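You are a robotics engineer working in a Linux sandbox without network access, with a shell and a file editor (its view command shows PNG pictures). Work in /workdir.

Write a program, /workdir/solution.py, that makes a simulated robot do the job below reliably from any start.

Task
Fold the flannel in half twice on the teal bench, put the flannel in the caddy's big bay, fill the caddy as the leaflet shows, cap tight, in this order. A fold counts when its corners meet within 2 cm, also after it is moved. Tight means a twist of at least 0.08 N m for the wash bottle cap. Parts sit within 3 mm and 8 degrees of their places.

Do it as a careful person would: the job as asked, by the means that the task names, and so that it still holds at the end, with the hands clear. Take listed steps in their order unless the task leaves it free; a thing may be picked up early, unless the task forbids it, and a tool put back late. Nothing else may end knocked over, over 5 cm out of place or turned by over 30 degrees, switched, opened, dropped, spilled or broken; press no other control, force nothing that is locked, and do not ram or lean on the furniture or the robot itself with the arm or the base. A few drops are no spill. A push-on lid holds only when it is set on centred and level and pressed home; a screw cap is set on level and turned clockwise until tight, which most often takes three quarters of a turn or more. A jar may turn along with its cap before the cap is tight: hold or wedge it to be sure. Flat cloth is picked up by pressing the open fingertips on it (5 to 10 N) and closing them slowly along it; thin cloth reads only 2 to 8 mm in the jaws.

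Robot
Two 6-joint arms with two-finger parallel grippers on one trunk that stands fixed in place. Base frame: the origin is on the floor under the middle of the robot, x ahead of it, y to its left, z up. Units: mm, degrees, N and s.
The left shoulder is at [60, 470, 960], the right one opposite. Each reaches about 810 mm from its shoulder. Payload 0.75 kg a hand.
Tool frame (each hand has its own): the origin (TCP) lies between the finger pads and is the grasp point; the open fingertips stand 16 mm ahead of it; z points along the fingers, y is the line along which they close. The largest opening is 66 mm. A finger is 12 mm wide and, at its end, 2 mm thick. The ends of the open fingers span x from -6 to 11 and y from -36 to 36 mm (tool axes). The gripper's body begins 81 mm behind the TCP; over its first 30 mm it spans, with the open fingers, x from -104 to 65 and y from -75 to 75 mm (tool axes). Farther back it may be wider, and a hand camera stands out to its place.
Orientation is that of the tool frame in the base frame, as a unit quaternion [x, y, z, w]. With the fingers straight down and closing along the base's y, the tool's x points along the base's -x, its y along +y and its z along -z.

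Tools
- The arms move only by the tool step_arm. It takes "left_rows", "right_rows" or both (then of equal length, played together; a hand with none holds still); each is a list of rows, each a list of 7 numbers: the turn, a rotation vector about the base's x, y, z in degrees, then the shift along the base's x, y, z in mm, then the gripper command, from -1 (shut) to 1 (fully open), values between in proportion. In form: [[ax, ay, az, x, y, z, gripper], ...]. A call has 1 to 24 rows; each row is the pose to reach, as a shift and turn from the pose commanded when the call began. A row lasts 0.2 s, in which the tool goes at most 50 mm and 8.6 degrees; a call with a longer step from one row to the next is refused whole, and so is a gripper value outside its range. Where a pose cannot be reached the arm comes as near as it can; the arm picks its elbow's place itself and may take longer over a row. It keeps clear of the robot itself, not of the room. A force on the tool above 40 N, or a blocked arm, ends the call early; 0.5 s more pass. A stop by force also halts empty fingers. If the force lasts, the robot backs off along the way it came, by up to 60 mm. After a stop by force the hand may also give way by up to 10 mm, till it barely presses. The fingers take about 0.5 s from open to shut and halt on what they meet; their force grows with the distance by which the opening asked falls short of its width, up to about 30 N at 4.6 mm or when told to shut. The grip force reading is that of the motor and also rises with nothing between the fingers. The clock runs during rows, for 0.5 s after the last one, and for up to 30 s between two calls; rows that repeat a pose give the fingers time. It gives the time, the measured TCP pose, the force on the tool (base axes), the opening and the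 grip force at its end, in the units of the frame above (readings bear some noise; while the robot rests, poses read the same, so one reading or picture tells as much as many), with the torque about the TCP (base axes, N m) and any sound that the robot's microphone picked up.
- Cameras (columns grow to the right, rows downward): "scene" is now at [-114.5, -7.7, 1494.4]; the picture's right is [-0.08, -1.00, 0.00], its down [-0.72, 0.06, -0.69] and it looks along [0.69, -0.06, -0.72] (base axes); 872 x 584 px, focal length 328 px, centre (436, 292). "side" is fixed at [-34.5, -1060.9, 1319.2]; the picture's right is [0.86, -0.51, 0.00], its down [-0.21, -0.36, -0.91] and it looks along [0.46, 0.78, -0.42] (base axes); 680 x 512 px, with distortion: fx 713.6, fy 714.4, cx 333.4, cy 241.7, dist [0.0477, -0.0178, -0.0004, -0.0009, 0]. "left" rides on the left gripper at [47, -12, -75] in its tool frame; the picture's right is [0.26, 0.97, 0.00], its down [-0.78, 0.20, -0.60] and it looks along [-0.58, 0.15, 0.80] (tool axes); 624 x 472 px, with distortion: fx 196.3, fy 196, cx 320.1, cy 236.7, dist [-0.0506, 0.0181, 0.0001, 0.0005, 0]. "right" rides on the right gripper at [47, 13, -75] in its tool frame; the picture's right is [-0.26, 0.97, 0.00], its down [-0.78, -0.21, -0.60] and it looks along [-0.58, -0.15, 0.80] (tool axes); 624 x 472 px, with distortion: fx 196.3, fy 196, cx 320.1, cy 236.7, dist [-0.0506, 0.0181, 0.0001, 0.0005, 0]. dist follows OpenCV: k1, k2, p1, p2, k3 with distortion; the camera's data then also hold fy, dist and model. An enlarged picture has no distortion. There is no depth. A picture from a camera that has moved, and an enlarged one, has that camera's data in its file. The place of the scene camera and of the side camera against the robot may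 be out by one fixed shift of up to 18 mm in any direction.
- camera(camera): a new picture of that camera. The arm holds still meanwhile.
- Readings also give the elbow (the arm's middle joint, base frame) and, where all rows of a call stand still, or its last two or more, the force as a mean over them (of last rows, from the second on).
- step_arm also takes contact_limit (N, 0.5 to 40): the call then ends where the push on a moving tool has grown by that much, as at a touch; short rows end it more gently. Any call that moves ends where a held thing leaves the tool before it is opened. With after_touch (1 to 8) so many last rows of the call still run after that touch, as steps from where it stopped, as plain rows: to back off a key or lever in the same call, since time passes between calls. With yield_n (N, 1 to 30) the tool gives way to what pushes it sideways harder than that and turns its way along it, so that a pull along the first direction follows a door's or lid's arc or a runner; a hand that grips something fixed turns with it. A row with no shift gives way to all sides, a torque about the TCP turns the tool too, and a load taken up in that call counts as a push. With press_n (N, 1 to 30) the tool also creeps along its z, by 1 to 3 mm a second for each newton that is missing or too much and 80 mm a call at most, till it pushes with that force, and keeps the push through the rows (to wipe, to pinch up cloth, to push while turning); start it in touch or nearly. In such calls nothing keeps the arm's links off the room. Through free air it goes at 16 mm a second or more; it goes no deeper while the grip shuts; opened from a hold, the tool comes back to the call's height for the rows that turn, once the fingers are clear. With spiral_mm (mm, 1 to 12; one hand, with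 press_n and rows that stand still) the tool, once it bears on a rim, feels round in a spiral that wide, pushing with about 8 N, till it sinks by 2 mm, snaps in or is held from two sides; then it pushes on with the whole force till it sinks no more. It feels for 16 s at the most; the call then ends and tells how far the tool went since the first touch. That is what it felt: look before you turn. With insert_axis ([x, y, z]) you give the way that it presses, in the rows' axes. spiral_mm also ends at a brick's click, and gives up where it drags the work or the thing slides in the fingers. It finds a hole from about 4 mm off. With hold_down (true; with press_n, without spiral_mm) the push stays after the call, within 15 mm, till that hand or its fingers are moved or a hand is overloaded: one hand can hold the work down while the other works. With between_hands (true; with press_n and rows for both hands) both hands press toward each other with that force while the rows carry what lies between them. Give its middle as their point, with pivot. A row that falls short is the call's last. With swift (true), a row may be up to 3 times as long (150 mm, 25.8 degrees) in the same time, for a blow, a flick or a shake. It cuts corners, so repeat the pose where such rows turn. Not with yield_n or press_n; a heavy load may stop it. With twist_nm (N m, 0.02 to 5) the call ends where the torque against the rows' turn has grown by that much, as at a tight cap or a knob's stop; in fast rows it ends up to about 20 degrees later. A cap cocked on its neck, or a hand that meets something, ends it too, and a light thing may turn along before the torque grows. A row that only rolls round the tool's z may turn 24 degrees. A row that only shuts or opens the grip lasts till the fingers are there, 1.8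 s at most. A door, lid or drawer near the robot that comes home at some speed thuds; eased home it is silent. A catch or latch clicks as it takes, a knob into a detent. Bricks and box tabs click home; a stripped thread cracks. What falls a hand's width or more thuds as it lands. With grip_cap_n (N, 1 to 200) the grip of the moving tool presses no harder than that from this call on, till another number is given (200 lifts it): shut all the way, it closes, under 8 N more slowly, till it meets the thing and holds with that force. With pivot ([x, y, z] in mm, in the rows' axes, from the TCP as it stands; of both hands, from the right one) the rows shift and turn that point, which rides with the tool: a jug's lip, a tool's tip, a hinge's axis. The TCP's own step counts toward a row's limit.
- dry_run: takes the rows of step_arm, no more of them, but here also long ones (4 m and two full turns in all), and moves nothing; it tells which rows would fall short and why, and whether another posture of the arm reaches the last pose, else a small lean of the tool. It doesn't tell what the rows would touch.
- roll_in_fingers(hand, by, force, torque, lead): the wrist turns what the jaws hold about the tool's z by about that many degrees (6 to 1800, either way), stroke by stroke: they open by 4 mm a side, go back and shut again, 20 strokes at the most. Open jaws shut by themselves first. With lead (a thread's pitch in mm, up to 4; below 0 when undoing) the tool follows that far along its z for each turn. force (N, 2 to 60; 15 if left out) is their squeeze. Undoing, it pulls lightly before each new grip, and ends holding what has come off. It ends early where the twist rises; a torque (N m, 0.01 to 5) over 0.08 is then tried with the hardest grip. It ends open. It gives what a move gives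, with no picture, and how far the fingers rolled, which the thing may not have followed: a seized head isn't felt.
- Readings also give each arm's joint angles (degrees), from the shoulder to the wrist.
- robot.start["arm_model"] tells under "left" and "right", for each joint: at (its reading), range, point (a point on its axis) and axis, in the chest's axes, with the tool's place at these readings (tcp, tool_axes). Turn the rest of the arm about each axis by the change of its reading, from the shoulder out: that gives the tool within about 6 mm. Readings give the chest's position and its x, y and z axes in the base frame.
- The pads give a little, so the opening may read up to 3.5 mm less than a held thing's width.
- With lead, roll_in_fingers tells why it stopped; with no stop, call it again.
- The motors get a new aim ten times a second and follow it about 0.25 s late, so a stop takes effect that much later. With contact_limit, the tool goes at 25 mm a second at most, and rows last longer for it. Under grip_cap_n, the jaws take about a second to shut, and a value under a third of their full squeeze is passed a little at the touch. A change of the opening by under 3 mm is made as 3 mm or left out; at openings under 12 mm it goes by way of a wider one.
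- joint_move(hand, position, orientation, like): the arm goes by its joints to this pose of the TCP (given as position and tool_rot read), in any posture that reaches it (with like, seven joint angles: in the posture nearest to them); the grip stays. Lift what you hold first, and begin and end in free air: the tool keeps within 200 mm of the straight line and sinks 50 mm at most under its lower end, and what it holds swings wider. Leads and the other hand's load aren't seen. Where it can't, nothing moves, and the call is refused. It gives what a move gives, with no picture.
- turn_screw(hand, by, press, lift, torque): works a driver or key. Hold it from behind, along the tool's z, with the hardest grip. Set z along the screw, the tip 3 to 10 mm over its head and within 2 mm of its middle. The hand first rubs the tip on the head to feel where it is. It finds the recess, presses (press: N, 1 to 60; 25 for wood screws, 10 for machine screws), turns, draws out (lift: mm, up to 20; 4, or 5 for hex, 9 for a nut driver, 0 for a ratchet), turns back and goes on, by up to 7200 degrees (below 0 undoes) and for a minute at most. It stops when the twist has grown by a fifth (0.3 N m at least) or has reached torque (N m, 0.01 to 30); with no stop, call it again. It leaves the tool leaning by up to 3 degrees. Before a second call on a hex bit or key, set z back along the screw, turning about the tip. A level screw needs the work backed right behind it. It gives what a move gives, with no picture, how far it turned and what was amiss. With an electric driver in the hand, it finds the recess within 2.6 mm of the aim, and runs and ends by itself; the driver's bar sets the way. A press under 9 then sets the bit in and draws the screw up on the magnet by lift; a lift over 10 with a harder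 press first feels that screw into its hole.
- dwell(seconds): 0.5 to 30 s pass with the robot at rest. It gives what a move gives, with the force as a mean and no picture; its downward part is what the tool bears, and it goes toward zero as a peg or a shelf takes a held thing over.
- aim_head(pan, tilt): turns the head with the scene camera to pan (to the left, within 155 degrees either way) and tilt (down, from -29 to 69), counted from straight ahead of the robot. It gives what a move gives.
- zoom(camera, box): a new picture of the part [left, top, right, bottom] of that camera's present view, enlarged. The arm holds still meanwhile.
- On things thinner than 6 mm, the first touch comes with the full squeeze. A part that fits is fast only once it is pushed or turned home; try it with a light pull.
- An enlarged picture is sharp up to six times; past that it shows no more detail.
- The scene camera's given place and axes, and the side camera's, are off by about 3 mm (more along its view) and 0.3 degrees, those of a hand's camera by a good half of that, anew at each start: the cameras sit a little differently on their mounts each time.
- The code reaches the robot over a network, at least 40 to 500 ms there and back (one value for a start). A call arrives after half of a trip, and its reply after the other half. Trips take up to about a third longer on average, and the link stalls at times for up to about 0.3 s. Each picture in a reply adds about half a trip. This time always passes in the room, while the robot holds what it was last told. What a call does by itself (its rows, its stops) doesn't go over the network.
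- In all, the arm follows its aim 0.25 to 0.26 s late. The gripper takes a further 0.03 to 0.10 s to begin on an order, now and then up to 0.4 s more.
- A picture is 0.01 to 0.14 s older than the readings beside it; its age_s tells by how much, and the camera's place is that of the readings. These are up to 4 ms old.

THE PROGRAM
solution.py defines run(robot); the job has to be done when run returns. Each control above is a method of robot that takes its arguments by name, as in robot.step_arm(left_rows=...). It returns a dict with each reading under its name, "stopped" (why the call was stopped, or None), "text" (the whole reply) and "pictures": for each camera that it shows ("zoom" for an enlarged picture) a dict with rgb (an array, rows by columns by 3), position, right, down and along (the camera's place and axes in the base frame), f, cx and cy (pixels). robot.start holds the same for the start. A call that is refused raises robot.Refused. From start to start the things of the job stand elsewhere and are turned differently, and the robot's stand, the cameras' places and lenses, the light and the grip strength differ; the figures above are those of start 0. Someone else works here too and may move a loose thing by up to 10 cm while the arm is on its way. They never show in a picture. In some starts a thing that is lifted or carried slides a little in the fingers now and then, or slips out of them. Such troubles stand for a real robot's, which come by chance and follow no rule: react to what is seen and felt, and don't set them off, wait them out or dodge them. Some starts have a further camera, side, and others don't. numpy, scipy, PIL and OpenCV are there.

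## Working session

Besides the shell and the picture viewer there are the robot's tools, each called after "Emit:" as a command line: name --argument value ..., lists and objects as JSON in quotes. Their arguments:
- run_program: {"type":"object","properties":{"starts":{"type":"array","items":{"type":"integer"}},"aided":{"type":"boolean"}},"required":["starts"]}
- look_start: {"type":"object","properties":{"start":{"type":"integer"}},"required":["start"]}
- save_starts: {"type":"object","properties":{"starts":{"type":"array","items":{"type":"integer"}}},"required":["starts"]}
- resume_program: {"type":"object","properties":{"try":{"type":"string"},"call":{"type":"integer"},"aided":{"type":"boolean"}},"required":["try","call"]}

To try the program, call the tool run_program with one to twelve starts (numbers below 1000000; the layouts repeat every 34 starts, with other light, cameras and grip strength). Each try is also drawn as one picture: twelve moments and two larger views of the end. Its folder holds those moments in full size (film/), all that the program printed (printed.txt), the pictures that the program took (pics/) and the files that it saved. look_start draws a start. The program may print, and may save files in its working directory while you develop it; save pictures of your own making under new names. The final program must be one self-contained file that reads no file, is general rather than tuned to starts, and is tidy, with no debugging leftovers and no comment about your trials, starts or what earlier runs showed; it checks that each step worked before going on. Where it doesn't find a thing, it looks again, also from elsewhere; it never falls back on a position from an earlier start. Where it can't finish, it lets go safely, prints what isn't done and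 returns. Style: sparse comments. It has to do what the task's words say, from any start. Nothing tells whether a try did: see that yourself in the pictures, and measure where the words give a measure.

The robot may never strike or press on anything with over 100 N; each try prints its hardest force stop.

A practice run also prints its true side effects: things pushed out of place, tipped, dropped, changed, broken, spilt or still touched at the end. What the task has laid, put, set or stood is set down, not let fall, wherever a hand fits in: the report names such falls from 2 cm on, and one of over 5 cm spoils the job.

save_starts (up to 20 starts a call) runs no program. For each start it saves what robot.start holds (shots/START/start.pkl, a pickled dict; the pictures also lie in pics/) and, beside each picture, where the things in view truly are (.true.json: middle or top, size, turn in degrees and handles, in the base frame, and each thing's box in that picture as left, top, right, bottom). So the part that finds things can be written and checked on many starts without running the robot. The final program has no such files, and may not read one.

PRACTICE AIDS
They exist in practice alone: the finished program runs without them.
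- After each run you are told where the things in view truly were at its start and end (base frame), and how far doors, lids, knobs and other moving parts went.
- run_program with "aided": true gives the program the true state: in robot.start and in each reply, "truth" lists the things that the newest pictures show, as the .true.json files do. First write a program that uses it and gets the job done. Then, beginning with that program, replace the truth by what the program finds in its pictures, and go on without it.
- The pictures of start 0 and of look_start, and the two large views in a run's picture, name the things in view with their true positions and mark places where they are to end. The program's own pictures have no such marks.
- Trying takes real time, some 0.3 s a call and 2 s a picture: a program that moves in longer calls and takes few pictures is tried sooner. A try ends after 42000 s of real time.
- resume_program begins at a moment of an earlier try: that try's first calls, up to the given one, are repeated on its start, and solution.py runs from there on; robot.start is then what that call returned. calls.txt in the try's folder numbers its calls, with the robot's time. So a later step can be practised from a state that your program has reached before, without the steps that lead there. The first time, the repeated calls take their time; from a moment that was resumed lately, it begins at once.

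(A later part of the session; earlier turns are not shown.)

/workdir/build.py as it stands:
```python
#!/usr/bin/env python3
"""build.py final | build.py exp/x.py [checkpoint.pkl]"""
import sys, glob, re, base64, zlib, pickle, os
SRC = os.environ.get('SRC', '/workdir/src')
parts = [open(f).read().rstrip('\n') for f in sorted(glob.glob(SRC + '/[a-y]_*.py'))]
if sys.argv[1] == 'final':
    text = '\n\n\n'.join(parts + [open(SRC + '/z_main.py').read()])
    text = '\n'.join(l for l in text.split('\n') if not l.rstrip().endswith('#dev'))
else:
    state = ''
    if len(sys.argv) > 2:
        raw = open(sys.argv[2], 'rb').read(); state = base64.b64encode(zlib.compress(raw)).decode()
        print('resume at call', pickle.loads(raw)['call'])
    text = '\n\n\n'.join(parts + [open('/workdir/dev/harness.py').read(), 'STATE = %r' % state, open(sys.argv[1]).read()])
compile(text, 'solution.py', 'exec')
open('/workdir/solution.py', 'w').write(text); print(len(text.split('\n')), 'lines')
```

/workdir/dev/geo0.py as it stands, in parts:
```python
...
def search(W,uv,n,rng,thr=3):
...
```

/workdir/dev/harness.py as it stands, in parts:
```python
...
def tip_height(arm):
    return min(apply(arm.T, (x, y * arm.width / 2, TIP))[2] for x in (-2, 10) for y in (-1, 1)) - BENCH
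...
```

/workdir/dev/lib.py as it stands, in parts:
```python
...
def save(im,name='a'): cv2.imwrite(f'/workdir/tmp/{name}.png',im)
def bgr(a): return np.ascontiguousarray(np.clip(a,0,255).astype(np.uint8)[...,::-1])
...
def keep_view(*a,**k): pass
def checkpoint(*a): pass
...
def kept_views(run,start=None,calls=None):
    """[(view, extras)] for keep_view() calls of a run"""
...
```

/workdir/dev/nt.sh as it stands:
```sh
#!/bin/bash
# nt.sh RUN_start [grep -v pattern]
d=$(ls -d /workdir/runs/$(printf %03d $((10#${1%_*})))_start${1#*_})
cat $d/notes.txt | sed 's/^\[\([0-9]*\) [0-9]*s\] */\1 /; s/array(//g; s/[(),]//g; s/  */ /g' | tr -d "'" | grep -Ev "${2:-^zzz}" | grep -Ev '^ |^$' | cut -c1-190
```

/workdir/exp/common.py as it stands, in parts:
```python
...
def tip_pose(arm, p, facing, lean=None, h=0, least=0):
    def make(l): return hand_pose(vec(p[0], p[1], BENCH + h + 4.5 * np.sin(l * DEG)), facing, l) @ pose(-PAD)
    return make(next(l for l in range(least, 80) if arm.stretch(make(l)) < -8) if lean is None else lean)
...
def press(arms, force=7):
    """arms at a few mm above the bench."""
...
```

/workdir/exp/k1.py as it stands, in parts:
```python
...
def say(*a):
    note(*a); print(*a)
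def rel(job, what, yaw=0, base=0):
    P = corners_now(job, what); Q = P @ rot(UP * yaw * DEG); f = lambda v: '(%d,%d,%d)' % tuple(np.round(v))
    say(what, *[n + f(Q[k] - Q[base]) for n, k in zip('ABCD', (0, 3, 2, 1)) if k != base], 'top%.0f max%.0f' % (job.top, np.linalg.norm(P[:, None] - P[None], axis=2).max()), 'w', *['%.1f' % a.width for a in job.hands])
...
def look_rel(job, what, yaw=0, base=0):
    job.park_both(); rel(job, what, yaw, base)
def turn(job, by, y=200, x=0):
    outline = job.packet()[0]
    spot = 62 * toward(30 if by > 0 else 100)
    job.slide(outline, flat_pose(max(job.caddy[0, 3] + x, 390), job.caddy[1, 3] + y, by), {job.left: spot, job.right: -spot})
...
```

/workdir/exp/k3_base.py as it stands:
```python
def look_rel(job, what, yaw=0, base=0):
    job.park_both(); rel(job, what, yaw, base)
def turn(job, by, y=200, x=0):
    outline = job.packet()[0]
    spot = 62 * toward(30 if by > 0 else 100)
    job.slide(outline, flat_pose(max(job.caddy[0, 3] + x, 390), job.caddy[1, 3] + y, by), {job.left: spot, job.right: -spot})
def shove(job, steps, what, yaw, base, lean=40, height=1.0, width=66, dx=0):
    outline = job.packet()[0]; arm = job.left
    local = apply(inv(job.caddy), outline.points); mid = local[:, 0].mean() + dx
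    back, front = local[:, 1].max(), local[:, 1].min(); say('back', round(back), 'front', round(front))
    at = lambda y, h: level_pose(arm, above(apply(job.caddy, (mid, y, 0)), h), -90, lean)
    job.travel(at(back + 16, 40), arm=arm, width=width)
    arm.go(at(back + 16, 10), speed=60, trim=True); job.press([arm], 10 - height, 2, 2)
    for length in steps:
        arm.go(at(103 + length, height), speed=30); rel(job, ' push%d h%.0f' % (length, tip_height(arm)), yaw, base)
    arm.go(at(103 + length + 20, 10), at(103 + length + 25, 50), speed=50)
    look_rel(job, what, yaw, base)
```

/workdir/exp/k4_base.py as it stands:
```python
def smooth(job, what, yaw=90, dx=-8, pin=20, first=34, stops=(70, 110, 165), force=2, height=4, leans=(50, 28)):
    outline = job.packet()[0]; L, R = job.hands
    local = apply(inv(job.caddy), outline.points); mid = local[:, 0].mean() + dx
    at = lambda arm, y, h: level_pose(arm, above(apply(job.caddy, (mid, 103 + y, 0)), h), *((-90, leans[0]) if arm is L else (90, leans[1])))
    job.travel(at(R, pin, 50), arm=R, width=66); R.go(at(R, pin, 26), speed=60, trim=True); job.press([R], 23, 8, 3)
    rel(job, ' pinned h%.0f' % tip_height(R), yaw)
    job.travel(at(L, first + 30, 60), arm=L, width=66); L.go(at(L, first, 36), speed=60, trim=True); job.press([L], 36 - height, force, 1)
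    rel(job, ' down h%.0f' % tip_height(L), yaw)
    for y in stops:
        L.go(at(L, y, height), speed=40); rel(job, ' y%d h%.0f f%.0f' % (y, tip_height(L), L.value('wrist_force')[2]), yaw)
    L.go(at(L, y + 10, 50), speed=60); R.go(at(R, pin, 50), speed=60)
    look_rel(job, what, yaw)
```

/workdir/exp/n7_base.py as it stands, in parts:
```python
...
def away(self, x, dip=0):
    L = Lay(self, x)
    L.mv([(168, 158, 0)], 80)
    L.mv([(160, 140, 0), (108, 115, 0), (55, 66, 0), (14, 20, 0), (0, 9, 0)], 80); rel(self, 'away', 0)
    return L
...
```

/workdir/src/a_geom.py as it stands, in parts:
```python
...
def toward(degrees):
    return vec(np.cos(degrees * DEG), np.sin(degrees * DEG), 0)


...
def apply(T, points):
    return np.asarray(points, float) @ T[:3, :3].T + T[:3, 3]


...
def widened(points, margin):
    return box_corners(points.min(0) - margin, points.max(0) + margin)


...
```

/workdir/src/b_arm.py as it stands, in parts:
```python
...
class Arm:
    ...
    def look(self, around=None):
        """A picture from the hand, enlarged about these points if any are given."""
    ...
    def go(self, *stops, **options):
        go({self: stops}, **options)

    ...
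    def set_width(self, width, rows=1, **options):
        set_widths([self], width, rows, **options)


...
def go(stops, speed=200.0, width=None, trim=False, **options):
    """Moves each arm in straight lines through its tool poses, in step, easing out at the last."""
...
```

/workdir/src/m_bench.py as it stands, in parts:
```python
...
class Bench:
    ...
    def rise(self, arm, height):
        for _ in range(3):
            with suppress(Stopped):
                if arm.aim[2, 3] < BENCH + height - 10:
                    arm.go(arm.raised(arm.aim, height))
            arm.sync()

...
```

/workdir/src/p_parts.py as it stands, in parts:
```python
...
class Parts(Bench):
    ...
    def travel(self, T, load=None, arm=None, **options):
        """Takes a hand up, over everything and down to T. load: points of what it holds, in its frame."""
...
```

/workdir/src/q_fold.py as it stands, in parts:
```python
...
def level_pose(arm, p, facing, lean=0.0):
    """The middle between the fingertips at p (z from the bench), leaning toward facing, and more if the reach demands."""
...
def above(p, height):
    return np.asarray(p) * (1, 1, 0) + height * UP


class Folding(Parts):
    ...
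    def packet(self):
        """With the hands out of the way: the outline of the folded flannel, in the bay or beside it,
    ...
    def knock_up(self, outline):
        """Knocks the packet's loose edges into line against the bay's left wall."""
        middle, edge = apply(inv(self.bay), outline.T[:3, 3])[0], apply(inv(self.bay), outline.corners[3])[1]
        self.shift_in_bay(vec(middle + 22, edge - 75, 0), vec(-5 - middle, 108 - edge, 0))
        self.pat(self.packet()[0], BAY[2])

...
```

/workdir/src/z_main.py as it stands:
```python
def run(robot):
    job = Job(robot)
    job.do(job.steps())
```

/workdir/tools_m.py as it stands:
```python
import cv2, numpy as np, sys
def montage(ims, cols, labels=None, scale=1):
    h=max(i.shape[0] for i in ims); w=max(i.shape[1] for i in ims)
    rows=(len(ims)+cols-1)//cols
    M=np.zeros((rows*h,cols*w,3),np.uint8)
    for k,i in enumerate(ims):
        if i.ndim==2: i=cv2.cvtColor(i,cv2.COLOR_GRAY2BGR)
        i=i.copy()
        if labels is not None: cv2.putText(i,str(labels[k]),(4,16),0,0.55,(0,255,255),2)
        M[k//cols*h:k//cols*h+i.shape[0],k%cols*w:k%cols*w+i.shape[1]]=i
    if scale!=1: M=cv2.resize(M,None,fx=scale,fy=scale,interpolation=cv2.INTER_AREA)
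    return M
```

Emit:
resume_program --try "140_start24" --call 141 --aided true

```text
start 24: the program ran to its end; ended at 340 s after 35 calls; force stops 0; side effects: none; picture: runs/141_start24/film.png
truly, at the start (base frame, mm): flannel middle [406.0, 283.0, 741.0], its own corners [[210.0, 385.0, 741.0], [301.0, 98.0, 741.0], [592.0, 184.0, 741.0], [501.0, 472.0, 743.0]], 100% lying open; teal bench top [520.0, 80.0, 740.0], turned -90.0 degrees; caddy's big bay top [451.0, -70.0, 748.0], turned -90.0 degrees; velvet record brush middle [486.0, -302.0, 758.0], turned -178.0 degrees; record wash bottle middle [569.0, -226.0, 780.0], turned 74.0 degrees; record weight middle [655.0, -370.0, 758.0], turned -44.0 degrees; spindle adapter middle [381.0, -317.0, 749.0], turned 168.0 degrees; spindle adapter middle [318.0, -422.0, 749.0], turned -52.0 degrees; stylus brush middle [253.0, -250.0, 760.0], turned -116.0 degrees; wash bottle cap middle [305.0, -262.0, 749.0], turned 152.0 degrees; record care caddy middle [385.0, -70.0, 761.0], turned -90.0 degrees; leaflet middle [716.0, 76.0, 873.0], turned -98.0 degrees; brush stand middle [495.0, -235.0, 749.0], turned 180.0 degrees
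truly, at the end (base frame, mm): flannel middle [392.0, 134.0, 746.0], its own corners [[437.0, 46.0, 741.0], [462.0, 57.0, 744.0], [460.0, 61.0, 743.0], [460.0, 63.0, 741.0]], 25% lying open; teal bench top [520.0, 80.0, 740.0], turned -90.0 degrees; caddy's big bay top [452.0, -72.0, 748.0], turned -90.0 degrees; velvet record brush middle [486.0, -302.0, 758.0], turned -178.0 degrees; record wash bottle middle [569.0, -226.0, 780.0], turned 74.0 degrees; record weight middle [655.0, -370.0, 758.0], turned -44.0 degrees; spindle adapter middle [381.0, -317.0, 749.0], turned 168.0 degrees; spindle adapter middle [318.0, -422.0, 749.0], turned -52.0 degrees; stylus brush middle [253.0, -250.0, 760.0], turned -116.0 degrees; wash bottle cap middle [305.0, -262.0, 749.0], turned 152.0 degrees; brush stand middle [495.0, -235.0, 749.0], turned 180.0 degrees
 pinned h3 B(-4,-15,0) C(-4,-12,1) D(-4,-10,4) top33 max16 w 65.7 65.7
 down h27 B(-7,-14,0) C(-6,-11,3) D(-6,-9,7) top33 max16 w 65.7 65.7
 y70 h7 f-2 B(-6,-14,0) C(-6,-11,4) D(-6,-8,6) top36 max15 w 65.7 65.7
 y110 h3 f-5 B(-6,-14,0) C(-6,-11,4) D(-6,-9,6) top34 max15 w 65.7 65.7
 y165 h3 f-5 B(-6,-14,0) C(-6,-11,4) D(-6,-9,6) top33 max15 w 65.7 65.7
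smoothed B(-7,-18,0) C(-3,-15,7) D(-7,-10,7) top29 max19 w 65.7 66.0
turned B(-23,-17,0) C(-23,-15,2) D(-25,-11,3) top28 max29 w 0.0 0.0
```

```bash
cd /workdir/dev && cat > kv3.py <<'E'
# kv3.py cols width RUN_start [skip regex]: all kept views, except those whose name matches
from lib import *
import re
cols,w=int(sys.argv[1]),int(sys.argv[2]); ims=[];names=[]
r,s=sys.argv[3].split('_'); skip=sys.argv[4] if len(sys.argv)>4 else 'packet'
for v,k in kept_views(int(r),int(s),None):
    if re.search(skip,str(k.get('what'))): continue
    im=bgr(v.rgb); ims.append(cv2.resize(im,(w,int(w*.68)),interpolation=cv2.INTER_AREA)); names.append(k['file'][-7:-4]+' '+str(k.get('what')))
save(montage(ims,cols,names,1.0)); print(len(ims))
E
python3 kv3.py 4 420 141_24; ./nt.sh 141_24 'TRUE|packet' | head -30
```

```text
7
142 follow 0.91 848 [ 0.05 -0.02 0.05 0. 0.02 -0. ]
145 press [right 3.4 push 8.0 f 5.4 [-3.6 -3.8]]
146 press [right 2.7 push 10.6 f 7.1 [-3.7 -4.5]]
147 pinned h3 B-4-150 C-4-121 D-4-104 top33 max16 w 65.7 65.7
150 press [left 26.6 push 2.0 f 23.9 [-10.9 14.5]]
151 down h27 B-7-140 C-6-113 D-6-97 top33 max16 w 65.7 65.7
153 y70 h7 f-2 B-6-140 C-6-114 D-6-86 top36 max15 w 65.7 65.7
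155 y110 h3 f-5 B-6-140 C-6-114 D-6-96 top34 max15 w 65.7 65.7
157 y165 h3 f-5 B-6-140 C-6-114 D-6-96 top33 max15 w 65.7 65.7
164 smoothed B-7-180 C-3-157 D-7-107 top29 max19 w 65.7 66.0
164 CHECKPOINT smoothed
165 follow 0.90 866 [ 0.18 -2.02 0. -0. 0.01 -0.07]
169 press [left 1.7 push 5.0 f 5.9 [-6. 3.9] right 1.5 push 5.0 f 4.3 [-4.7 -5.8]]
170 slid [left [ 5.4 -2.7 -0.7] right [-8.2 -7.2 7.5]]
176 turned B-23-170 C-23-152 D-25-113 top28 max29 w 0.0 0.0
176 CHECKPOINT turned2
176 END wall 122.59 cpu 2.65
```

View /workdir/tmp/a.png

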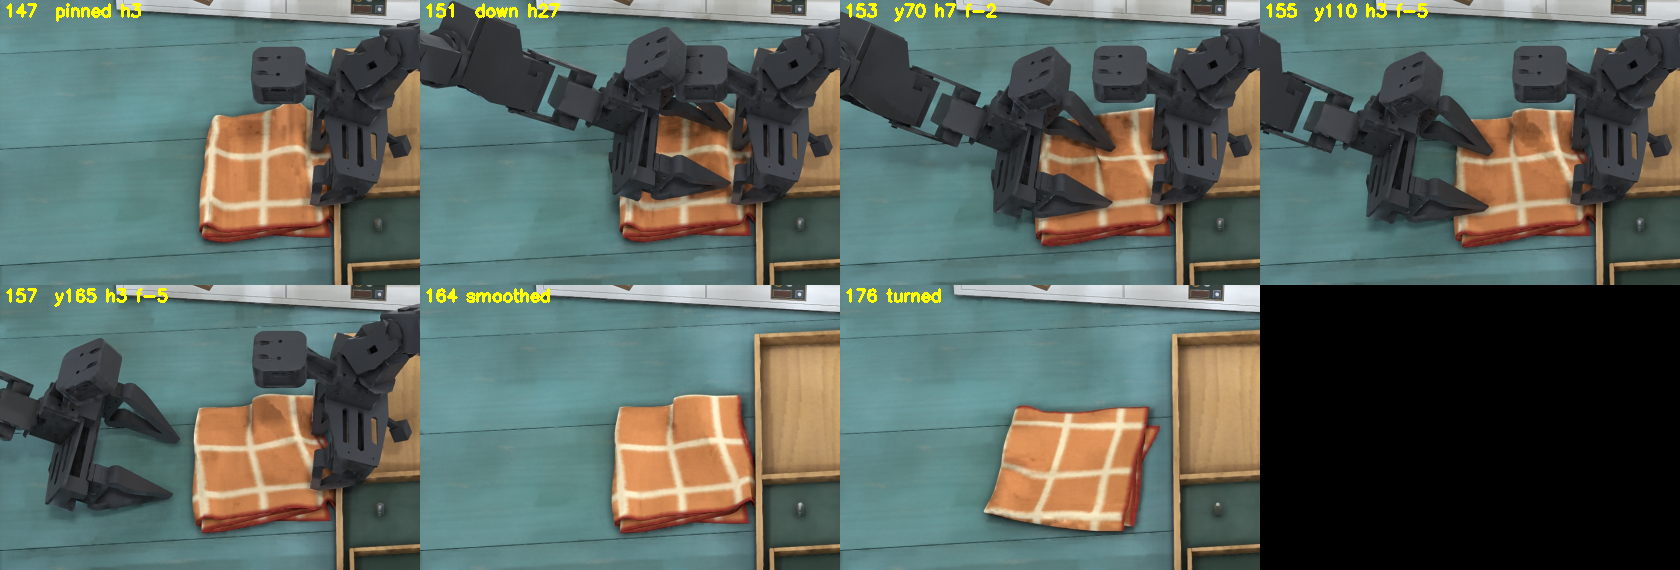

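```bash
cd /workdir
cat >> exp/k4_base.py <<'E'
def profile(job, p, facing, what, arm=None):
    arm = arm or job.left
    job.travel(level_pose(arm, above(p - 75 * toward(facing), 18), facing, 58), arm=arm, width=66)
    keep_view(arm.look(widened(above(p, BENCH + 12)[None], 75)), what=what); job.rise(arm, 80)
def tip_over(job, what, yaw=90, dx=-15, pin=20, pull=28, dips=(20, 50)):
    outline = job.packet()[0]; L, R = job.hands
    local = apply(inv(job.caddy), outline.points); mid = local[:, 0].mean() + dx
    nose = local[np.abs(local[:, 0] - mid) < 10, 1].max() - 103; say('nose', round(nose))
    p = lambda y, h: above(apply(job.caddy, (mid, 103 + y, 0)), h)
    r = lambda h: level_pose(R, p(pin, h), 90, 30); l = lambda y, h, dip: tip_pose(L, p(nose + y, h), 90, 0, 10, -dip)
    job.travel(r(50), arm=R, width=66); R.go(r(26), speed=60, trim=True); job.press([R], 23, 8, 3)
    job.travel(l(-9, 60, dips[0]), arm=L, width=46); L.go(l(-9, 30, dips[0]), speed=60, trim=True); L.go(l(-9, 8, dips[0]), speed=40)
    L.set_width(0, 6); rel(job, ' held h%.0f' % tip_height(L), yaw)
    L.go(l(-9 + pull * .6, 6, sum(dips) / 2), l(-9 + pull, 4, dips[1]), speed=30); rel(job, ' pulled h%.0f' % tip_height(L), yaw)
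    L.go(l(-9 + pull + 4, 14, dips[1]), speed=30, width=24); L.go(l(pull + 20, 30, dips[1]), l(pull + 25, 70, 30), speed=60); rel(job, ' let go', yaw)
    R.go(r(50), speed=60)
    look_rel(job, what, yaw)
E
cat > /tmp/v.py <<'E'
def experiment(self):
    tip_over(self, 'tipped'); checkpoint(self, 'tipped')
    turn(self, 90); look_rel(self, 'turned', 180); checkpoint(self, 'turned2')
E
cat exp/k_base.py exp/k3_base.py exp/k4_base.py /tmp/v.py > exp/k1.py; ./build.py exp/k1.py runs/140_start24/ck_ends.pkl; grep -n "def go" -A6 src/b_arm.py | head -30; grep -n "def set_width" -A4 src/b_arm.py
```

```text
resume at call 141
2318 lines
233:    def go(self, *stops, **options):
234-        go({self: stops}, **options)
235-
236-    def raised(self, T, height):
237-        """T lifted to at least this height over the bench, and drawn in if it has to be."""
238-        T = shifted(T, UP * max(BENCH + height - T[2, 3], 0))
239-        while self.stretch(T) > 0:
--
311:def go(stops, speed=200.0, width=None, trim=False, **options):
312-    """Moves each arm in straight lines through its tool poses, in step, easing out at the last."""
313-    paths = {arm: [arm.aim] for arm in stops}
314-    legs = list(zip(*stops.values()))
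315-    for leg in legs:
316-        steps = {arm: gap(T, paths[arm][-1]) for arm, T in zip(stops, leg)}
317-        shift, turn = (max(norm(d[part]) for d in steps.values()) for part in (slice(3), slice(3, 6)))
276:    def set_width(self, width, rows=1, **options):
277-        set_widths([self], width, rows, **options)
278-
279-
280-def play(moves, **options):
--
327:def set_widths(arms, width, rows=1, **options):
328-    """Moves the fingers, over so many rows, with the arms still."""
329-    play({arm: ([arm.command] * rows, np.linspace(arm.grip, arm.grip_for(width), rows + 1)[1:])
330-          for arm in arms}, **options)
```

Emit:
resume_program --try "140_start24" --call 141 --aided true

```text
start 24: the program ran to its end; ended at 340 s after 36 calls; force stops 0; side effects: none; picture: runs/142_start24/film.png
truly, at the start (base frame, mm): flannel middle [406.0, 283.0, 741.0], its own corners [[210.0, 385.0, 741.0], [301.0, 98.0, 741.0], [592.0, 184.0, 741.0], [501.0, 472.0, 743.0]], 100% lying open; teal bench top [520.0, 80.0, 740.0], turned -90.0 degrees; caddy's big bay top [451.0, -70.0, 748.0], turned -90.0 degrees; velvet record brush middle [486.0, -302.0, 758.0], turned -178.0 degrees; record wash bottle middle [569.0, -226.0, 780.0], turned 74.0 degrees; record weight middle [655.0, -370.0, 758.0], turned -44.0 degrees; spindle adapter middle [381.0, -317.0, 749.0], turned 168.0 degrees; spindle adapter middle [318.0, -422.0, 749.0], turned -52.0 degrees; stylus brush middle [253.0, -250.0, 760.0], turned -116.0 degrees; wash bottle cap middle [305.0, -262.0, 749.0], turned 152.0 degrees; record care caddy middle [385.0, -70.0, 761.0], turned -90.0 degrees; leaflet middle [716.0, 76.0, 873.0], turned -98.0 degrees; brush stand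 middle [495.0, -235.0, 749.0], turned 180.0 degrees
truly, at the end (base frame, mm): flannel middle [386.0, 133.0, 746.0], its own corners [[433.0, 46.0, 741.0], [455.0, 55.0, 745.0], [454.0, 58.0, 743.0], [454.0, 64.0, 741.0]], 27% lying open; teal bench top [520.0, 80.0, 740.0], turned -90.0 degrees; caddy's big bay top [451.0, -70.0, 748.0], turned -90.0 degrees; velvet record brush middle [486.0, -302.0, 758.0], turned -178.0 degrees; record wash bottle middle [569.0, -226.0, 780.0], turned 74.0 degrees; record weight middle [655.0, -370.0, 758.0], turned -44.0 degrees; spindle adapter middle [381.0, -317.0, 749.0], turned 168.0 degrees; spindle adapter middle [318.0, -422.0, 749.0], turned -52.0 degrees; stylus brush middle [253.0, -250.0, 760.0], turned -116.0 degrees; wash bottle cap middle [305.0, -262.0, 749.0], turned 152.0 degrees; brush stand middle [495.0, -235.0, 749.0], turned 180.0 degrees
nose 128
 held h8 B(-7,-16,-1) C(-7,-12,1) D(-6,-11,5) top32 max17 w 4.3 65.7
 pulled h7 B(-11,-17,0) C(-11,-12,1) D(-10,-12,9) top36 max20 w 2.8 65.7
 let go B(-11,-17,0) C(-11,-12,0) D(-10,-13,13) top33 max21 w 23.9 65.7
tipped B(-9,-18,0) C(-9,-13,1) D(-9,-12,18) top32 max23 w 23.9 66.0
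turned B(-21,-18,0) C(-21,-12,2) D(-22,-9,4) top31 max28 w 0.0 0.0
```

```bash
cd /workdir/dev && python3 kv3.py 3 560 142_24
```

```text
5
```

View /workdir/tmp/a.png

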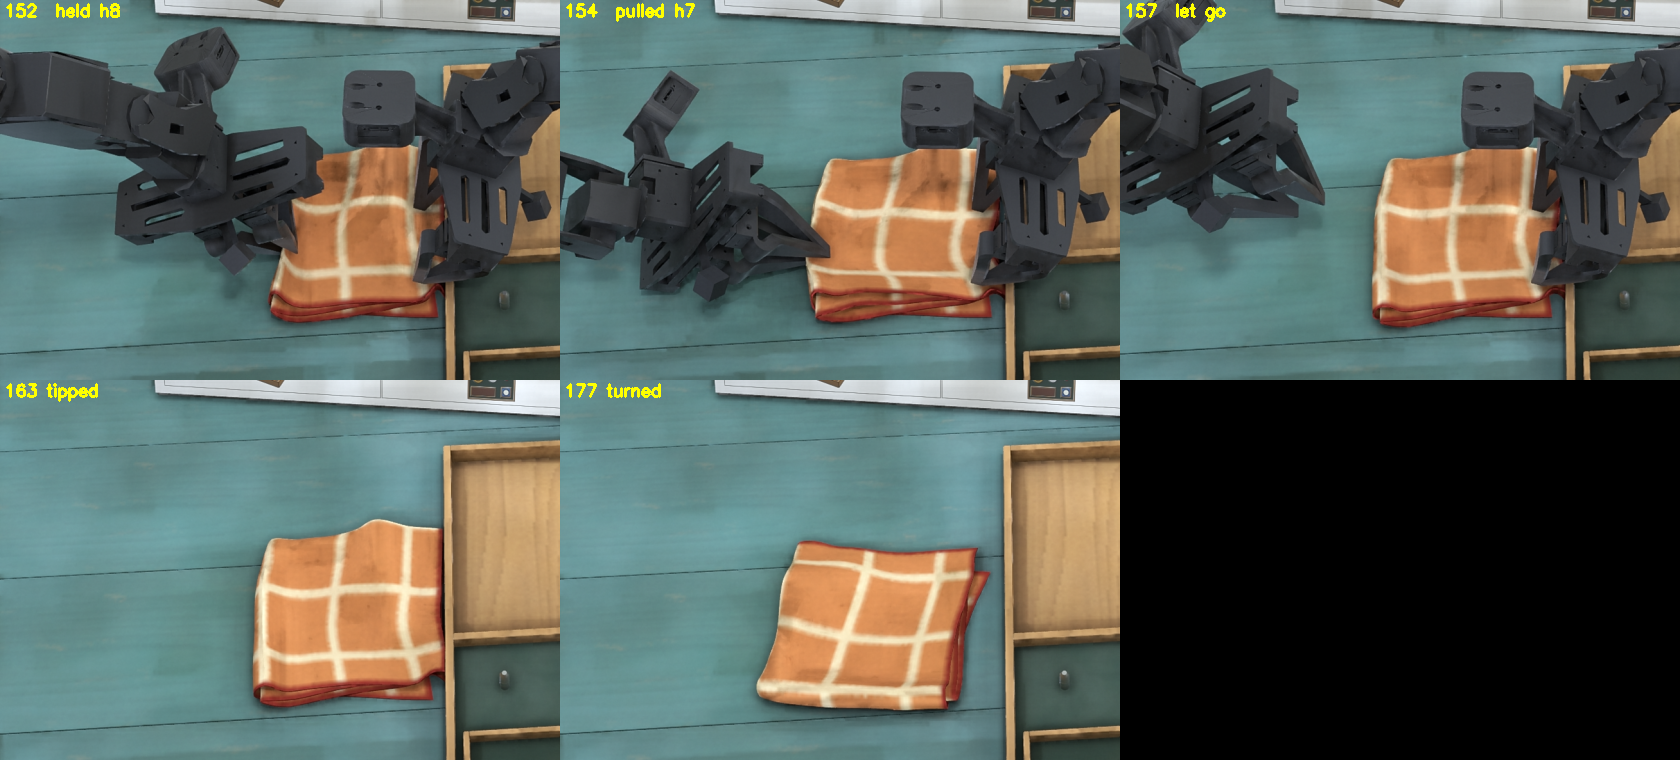

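```bash
cd /workdir
cat >> exp/k4_base.py <<'E'
def knock_bay(job, what, sides=(150, 142), ends=(132, 124), inset=38):
    outline = job.packet()[0]; arm = job.right
    local = apply(inv(job.bay), outline.points); mid = local[:, 0].mean()
    nose = local[np.abs(local[:, 0] - mid) < 10, 1].min(); row = local[np.abs(local[:, 1] - nose - inset) < 10, 0]
    spot = vec(row.mean(), nose + inset, 0); say('nose', round(nose), 'row', round(row.min()), round(row.max()), 'yaw', round(outline.yaw))
    at = lambda d, h: level_pose(arm, above(apply(job.bay, spot + d), h), 78)
    job.travel(at(0, 60), width=66); arm.go(at(0, 28), speed=80, trim=True); job.press([arm], 17, 6)
    rel(job, ' pressed', 270)
    for s in sides:
        d = vec(92 - s - row.min(), 0, 0); arm.go(at(d, 11), speed=40); rel(job, ' side%d' % s, 270)
    for e in ends:
        d[1] = 97 - e - nose; arm.go(at(d, 11), speed=40); rel(job, ' end%d' % e, 270)
    arm.go(at(d, 60), speed=60); look_rel(job, what, 270)
E
cat > /tmp/v.py <<'E'
def experiment(self):
    knock_bay(self, 'knocked'); checkpoint(self, 'knocked')
    self.robot.dwell(seconds=10); rel(self, 'later', 270)
E
cat exp/k_base.py exp/k3_base.py exp/k4_base.py /tmp/v.py > exp/k1.py; ./build.py exp/k1.py runs/140_start24/ck_crossed.pkl
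```

```text
resume at call 210
2331 lines
```

Emit:
resume_program --try "140_start24" --call 210 --aided true

```text
start 24: the program ran to its end; ended at 443 s after 20 calls; force stops 0; side effects: none; picture: runs/143_start24/film.png
truly, at the start (base frame, mm): flannel middle [406.0, 283.0, 741.0], its own corners [[210.0, 385.0, 741.0], [301.0, 98.0, 741.0], [592.0, 184.0, 741.0], [501.0, 472.0, 743.0]], 100% lying open; teal bench top [520.0, 80.0, 740.0], turned -90.0 degrees; caddy's big bay top [451.0, -70.0, 748.0], turned -90.0 degrees; velvet record brush middle [486.0, -302.0, 758.0], turned -178.0 degrees; record wash bottle middle [569.0, -226.0, 780.0], turned 74.0 degrees; record weight middle [655.0, -370.0, 758.0], turned -44.0 degrees; spindle adapter middle [381.0, -317.0, 749.0], turned 168.0 degrees; spindle adapter middle [318.0, -422.0, 749.0], turned -52.0 degrees; stylus brush middle [253.0, -250.0, 760.0], turned -116.0 degrees; wash bottle cap middle [305.0, -262.0, 749.0], turned 152.0 degrees; record care caddy middle [385.0, -70.0, 761.0], turned -90.0 degrees; leaflet middle [716.0, 76.0, 873.0], turned -98.0 degrees; brush stand middle [495.0, -235.0, 749.0], turned 180.0 degrees
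truly, at the end (base frame, mm): flannel middle [472.0, -31.0, 756.0], its own corners [[543.0, 19.0, 749.0], [543.0, 26.0, 752.0], [543.0, 24.0, 749.0], [535.0, 23.0, 749.0]], 23% lying open; teal bench top [520.0, 80.0, 740.0], turned -90.0 degrees; caddy's big bay top [451.0, -70.0, 748.0], turned -90.0 degrees; velvet record brush middle [486.0, -302.0, 758.0], turned -178.0 degrees; record wash bottle middle [569.0, -226.0, 780.0], turned 74.0 degrees; record weight middle [655.0, -370.0, 758.0], turned -44.0 degrees; spindle adapter middle [381.0, -317.0, 749.0], turned 168.0 degrees; spindle adapter middle [318.0, -422.0, 749.0], turned -52.0 degrees; stylus brush middle [253.0, -250.0, 760.0], turned -116.0 degrees; wash bottle cap middle [305.0, -262.0, 749.0], turned 152.0 degrees; brush stand middle [495.0, -235.0, 749.0], turned 180.0 degrees
nose -93 row -61 80 yaw -2
 pressed B(-25,-18,0) C(-27,-7,1) D(-24,-7,4) top29 max31 w 30.1 65.7
 side150 B(-25,-18,0) C(-27,-8,1) D(-24,-7,4) top29 max31 w 30.1 65.7
 side142 B(-25,-13,0) C(-27,-3,1) D(-23,-3,4) top29 max28 w 30.1 65.7
 end132 B(-9,-8,0) C(-10,0,1) D(-12,0,4) top38 max13 w 30.1 66.0
 end124 B(-4,-8,0) C(-5,0,0) D(-7,0,3) top43 max9 w 30.1 66.0
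knocked B(-4,-8,0) C(-5,0,0) D(-7,0,3) top41 max9 w 30.1 66.0
later B(-4,-8,0) C(-5,0,0) D(-7,0,3) top41 max9 w 30.1 66.0
```

```bash
cd /workdir/dev && python3 kv3.py 3 520 143_24 'packet|later|side150|side142'; python3 - <<'E'
import cv2
a=cv2.imread('/workdir/tmp/a.png'); f=cv2.imread('/workdir/runs/143_start24/film.png'); print(a.shape,f.shape)
E
```

```text
4
(706, 1560, 3) (1000, 1280, 3)
```

View /workdir/tmp/a.png

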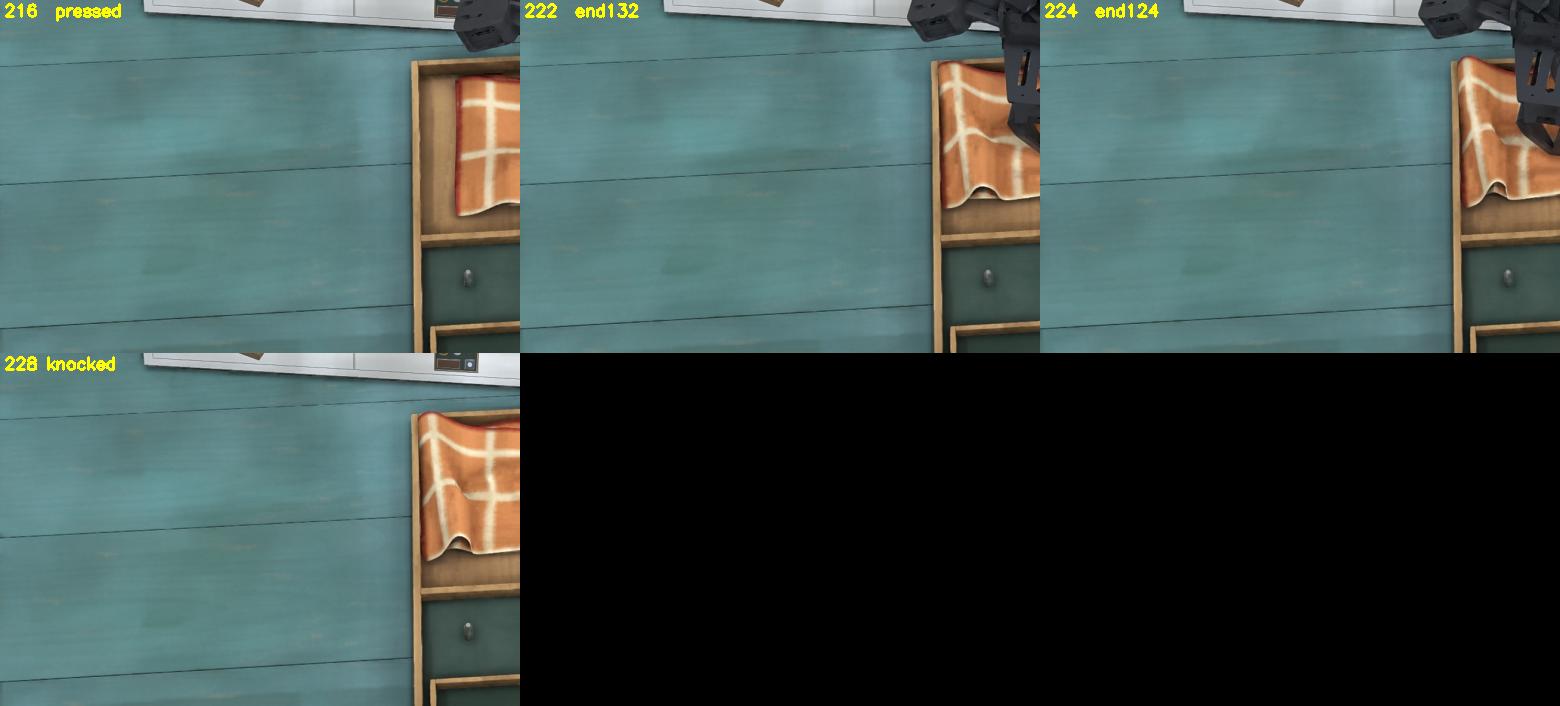

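```bash
cd /workdir
for r in 128 129 133; do cat runs/${r}_start24/printed.txt; done; cat src/y_job.py src/z_main.py; sed -n '/class Outline/,/^def line_near/p' src/f_flannel.py; cat exp/f8.py exp/f9.py
```

```text
gather outer 13+15 inner 14+16 ['h1.8 w6.5', 'h2.0 w2.8']
lifted B(-4,-1,-3) C(-21,-13,-4) D(-21,-10,5) top185 max25 w 6.5 2.8
away B(-15,-9,2) C(-20,-14,1) D(-15,-9,4) top33 max24 w 6.5 2.8
toward B(1,-3,-3) C(-1,-16,-3) D(-29,-4,-3) top46 max30 w 3.1 3.1
laid B(2,-4,-3) C(-1,-17,-3) D(-29,-4,-3) top45 max31 w 30.1 30.1
away B(-14,-10,2) C(-20,-15,2) D(-15,-11,4) top33 max25 w 6.8 2.8
[np.float64(9.2), np.float64(8.2)]
w14 B(-14,-10,1) C(-20,-15,1) D(-16,-11,3) top27 max25 w 13.6 13.6
astride B(-13,-10,1) C(-20,-15,1) D(-16,-11,3) top22 max25 w 41.9 41.5
shut B(-11,-8,2) C(-14,-10,2) D(-10,-7,4) top23 max17 w 3.4 0.0
laid B(-12,-8,2) C(-15,-11,2) D(-12,-8,4) top22 max19 w 30.4 30.1
gather [-16.  14.  15. -16.] ['h4.7 w3.7', 'h6.0 w3.1']
lifted B(-4,-12,-3) C(-13,-20,-5) D(-16,-11,4) top179 max24 w 3.7 3.1
tw25 A(24,3,3) B(25,-8,1) C(22,-16,0) top47 max27 w 3.7 3.1
laid A(24,3,3) B(25,-8,1) C(22,-16,0) top28 max27 w 27.6 27.9
# ---------------------------------------------------------------- the job

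class Job(Folding):
    def steps(self):
        return [("make out the bench", self.get_ready), ("fold the flannel twice", self.fold_twice),
                ("put it in the big bay", self.stow), ("fill the caddy", self.fill), ("screw the cap on tight", self.cap_bottle)]

    def attempt(self, step):
        """Runs a step. Returns what kept it from working, if anything did."""
        try:
            step()
        except (Trouble, self.robot.Refused, ValueError, np.linalg.LinAlgError) as trouble:
            note('TROUBLE', traceback.format_exc())  #dev
            return trouble
        return None

    def do(self, steps):
        for k, (_, step) in enumerate(steps):
            for _ in range(3):
                trouble = self.attempt(step)
                if not trouble:
                    break
                self.stand_back()
            else:
                print(f"Not done: {'; '.join(name for name, _ in steps[k:])} ({trouble})")
                return
        self.stand_back()

    def stand_back(self):
        for step in (self.unload, self.let_be, self.park_both):
            self.attempt(step)
def run(robot):
    job = Job(robot)
    job.do(job.steps())
class Outline:
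    """The flannel's outline: its pose, half sizes, and corners from near left round by near right."""

    def __init__(self, points):
        middle, size, turn = cv2.minAreaRect(points[:, :2].astype(np.float32))
        local = apply(inv(flat_pose(*middle, wrap(turn, 90))), points)
        self.points, self.half = points, np.ptp(local, axis=0) / 2
        self.corners = points[(local @ SQUARE.T).argmax(0)]

    @property
    def yaw(self):
        near_left, near_right, far_right, far_left = self.corners
        return heading(far_left + far_right - near_left - near_right + np.cross(near_left + far_left - near_right - far_right, UP))

    @property
    def T(self):
        return flat_pose(*self.corners.mean(0)[:2], self.yaw)

    def measures(self, short, long, within):
        return np.abs(2 * np.sort(self.half[:2]) - (short, long)).max() < within

    def complete(self):
        """Makes up, from the other three, a corner of the open flannel whose tip is hidden."""
        excess = self.corners.T @ (1, -1, 1, -1)
        for k in (0, 2):
            if excess @ unit(self.corners[k - 2] - self.corners[k]) > 3:
                self.corners[k] -= excess


def line_near(view, guess, ahead, within):
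def experiment(job):
    steps = job.steps()
    job.do(steps[job.caddy is not None:3])
def experiment(job):
    steps = job.steps()
    job.do(steps[job.caddy is not None:2])
```

```bash
cd /workdir && cp -r src tmp/src_ctx19a && cat dev/dry.py
```

```text
# kinematic dry run of the cloth phase for each layout: least clearances by step
from lib import *
import inspect
from scipy.spatial import cKDTree
def note(*a): pass
REC=[]
def body(w): return np.r_[hand_points(w),lattice((-116,-22,-138),(-62,22,-94),11),lattice((-30,-35,-200),(30,35,-100),15),lattice((-19,-76,-100),(19,76,-73),12)]
_cmd=Arm.commands
def commands(self,path,trim=False):
    self.path=list(path); return _cmd(self,path,False)
Arm.commands=commands
def play(moves,**o):
    st=inspect.stack(0)[::-1]; st=[f for f in st if 'src/' in f.filename]; names=[f.function for f in st]; line=[f.lineno for f in st if f.filename.endswith('q_fold.py') and f.function not in ('move','press','hover','gather')][-1:]
    step='/'.join(n for n in names if n in ('first_fold','turn','second_fold','stow','tow','slide','pinch','fold','pat','cross_wall','draw_in','centre','park','let_be','travel'))+str(line)
    n=len(next(iter(moves.values()))[0])
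    for k in range(n):
        for a in moves:
            if len(getattr(a,'path',[]))==n: a.now=a.path[k]
            a.grip=float(np.broadcast_to(moves[a][1],n)[k])
        REC.append((step,[(a.now,a.width) for a in job.hands]))
    for a in moves: a.q=a.goal; a.read=a._chain(a.q)[0]; a.path=[]
import lib; lib.play=play; lib.note=note; lib.tip_height=lambda a:0
Arm.width=property(lambda a:max(3,33*(a.grip+1)))
Arm.value=lambda a,n: vec(0,0,20) if 'force' in n else np.array(a.reply[f"{a.side}_{n}"],float)
Arm.sync=lambda a:None
def rect(T,a,b):
    return Outline(apply(T,lattice((-a,-b,0),(a,b,0),3)))
class Pat:
    corners=SQUARE*HALF; middles=np.array([[0,HALF,0],[0,-HALF,0]])
    def find(s,view,guess,*a): return guess,1.0
    def patch(s,*a): return s.corners
class Dry(Job):
    def scene(s,*a): return None
    def corner(s,arm,guess,ahead,inward,layers,inset=14):
        return None if inspect.stack(0)[1].function=='left_behind' else guess
    def parked(s):
        for a in s.hands: s.park(a)
    def flannel(s,h): s.parked(); return None,s.state
    def packet(s): s.parked(); return s.state,s.quarters
    def tow(s,arm,spot,shift,h): Job.tow(s,arm,spot,shift,h); s.state=Outline(s.state.points+shift)
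    def slide(s,o,end,spots): Job.slide(s,o,end,spots); s.state=rect(end,*o.half[:2]); s.quarters=0
    def fold(s,o,layers,*a):
        Job.fold(s,o,layers,*a); _,far,edge=s.lane
        s.state=rect(flat_pose(far-75,edge+o.half[1]-3),75,o.half[1]); s.quarters=1
    def cross_wall(s,o): Job.cross_wall(s,o); s.state=rect(s.bay@pose((0,20,0)),75,80)
    def centre(s,o): Job.centre(s,o); s.state=rect(s.bay,75,75)
seen=set()
for k in (map(int,sys.argv[1:]) if sys.argv[1:] else range(34)):
    tr={t['name']:t for t in truth(k)}; c=tr['record care caddy']['centre']; key=(round(c[0]/10),round(c[1]/10))
    if key in seen and not sys.argv[1:]: continue
    seen.add(key)
    f=Fake(); f.start=shot(k); job=Dry(f); job.caddy=flat_pose(c[0],c[1]); job.area=job.caddy[:3,3]; job.pattern=Pat()
    job.leaflet=spot_leaflet(View(f.start["pictures"]["scene"]),job.caddy)
    for a in job.hands: a.rest(); a.now=a.aim
    P=np.array(tr['flannel']['own_corners'],float); o=Outline(P); job.state=rect(o.T,156,154)
    REC.clear(); job.first_fold(); job.second_fold(); job.stow()
    solids=caddy_solids(job.caddy); slab=Solid(flat_pose(-115,0),300,700,-100,95)
    res={}
    for step,hands in REC:
        if 'park' in step or os.environ.get('ONLY','') not in step: continue
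        pts=[apply(T,body(w)) for T,w in hands]; up=[apply(T,body(w)[body(w)[:,2]<-55]) for T,w in hands]
        d=dict(hh=cKDTree(pts[0]).query(pts[1],distance_upper_bound=60)[0].min() if norm(hands[0][0][:3,3]-hands[1][0][:3,3])<260 else 99)
        for s,p,u,(T,w),a in zip('LR',pts,up,hands,job.hands):
            d[s+'caddy']=min(x.distance(p).min() for x in solids) if T[2,3]<BENCH+120 else 99
            d[s+'leaf']=Solid(job.leaflet@pose((90,0,0)),90,214,0,310).distance(p).min(); d[s+'slab']=slab.distance(p).min(); d[s+'low']=u[:,2].min()-BENCH; d[s+'reach']=8-a.stretch(T)
        for n,v in d.items(): res.setdefault(step,{})[n]=min(res.get(step,{}).get(n,99),v)
    print(k,c[:2])
    for step,d in res.items():
        bad={n:round(v) for n,v in d.items() if v<(16 if 'low' in n else 7.5 if 'reach' in n else 9)}
        if bad: print('    ',step,bad)
```

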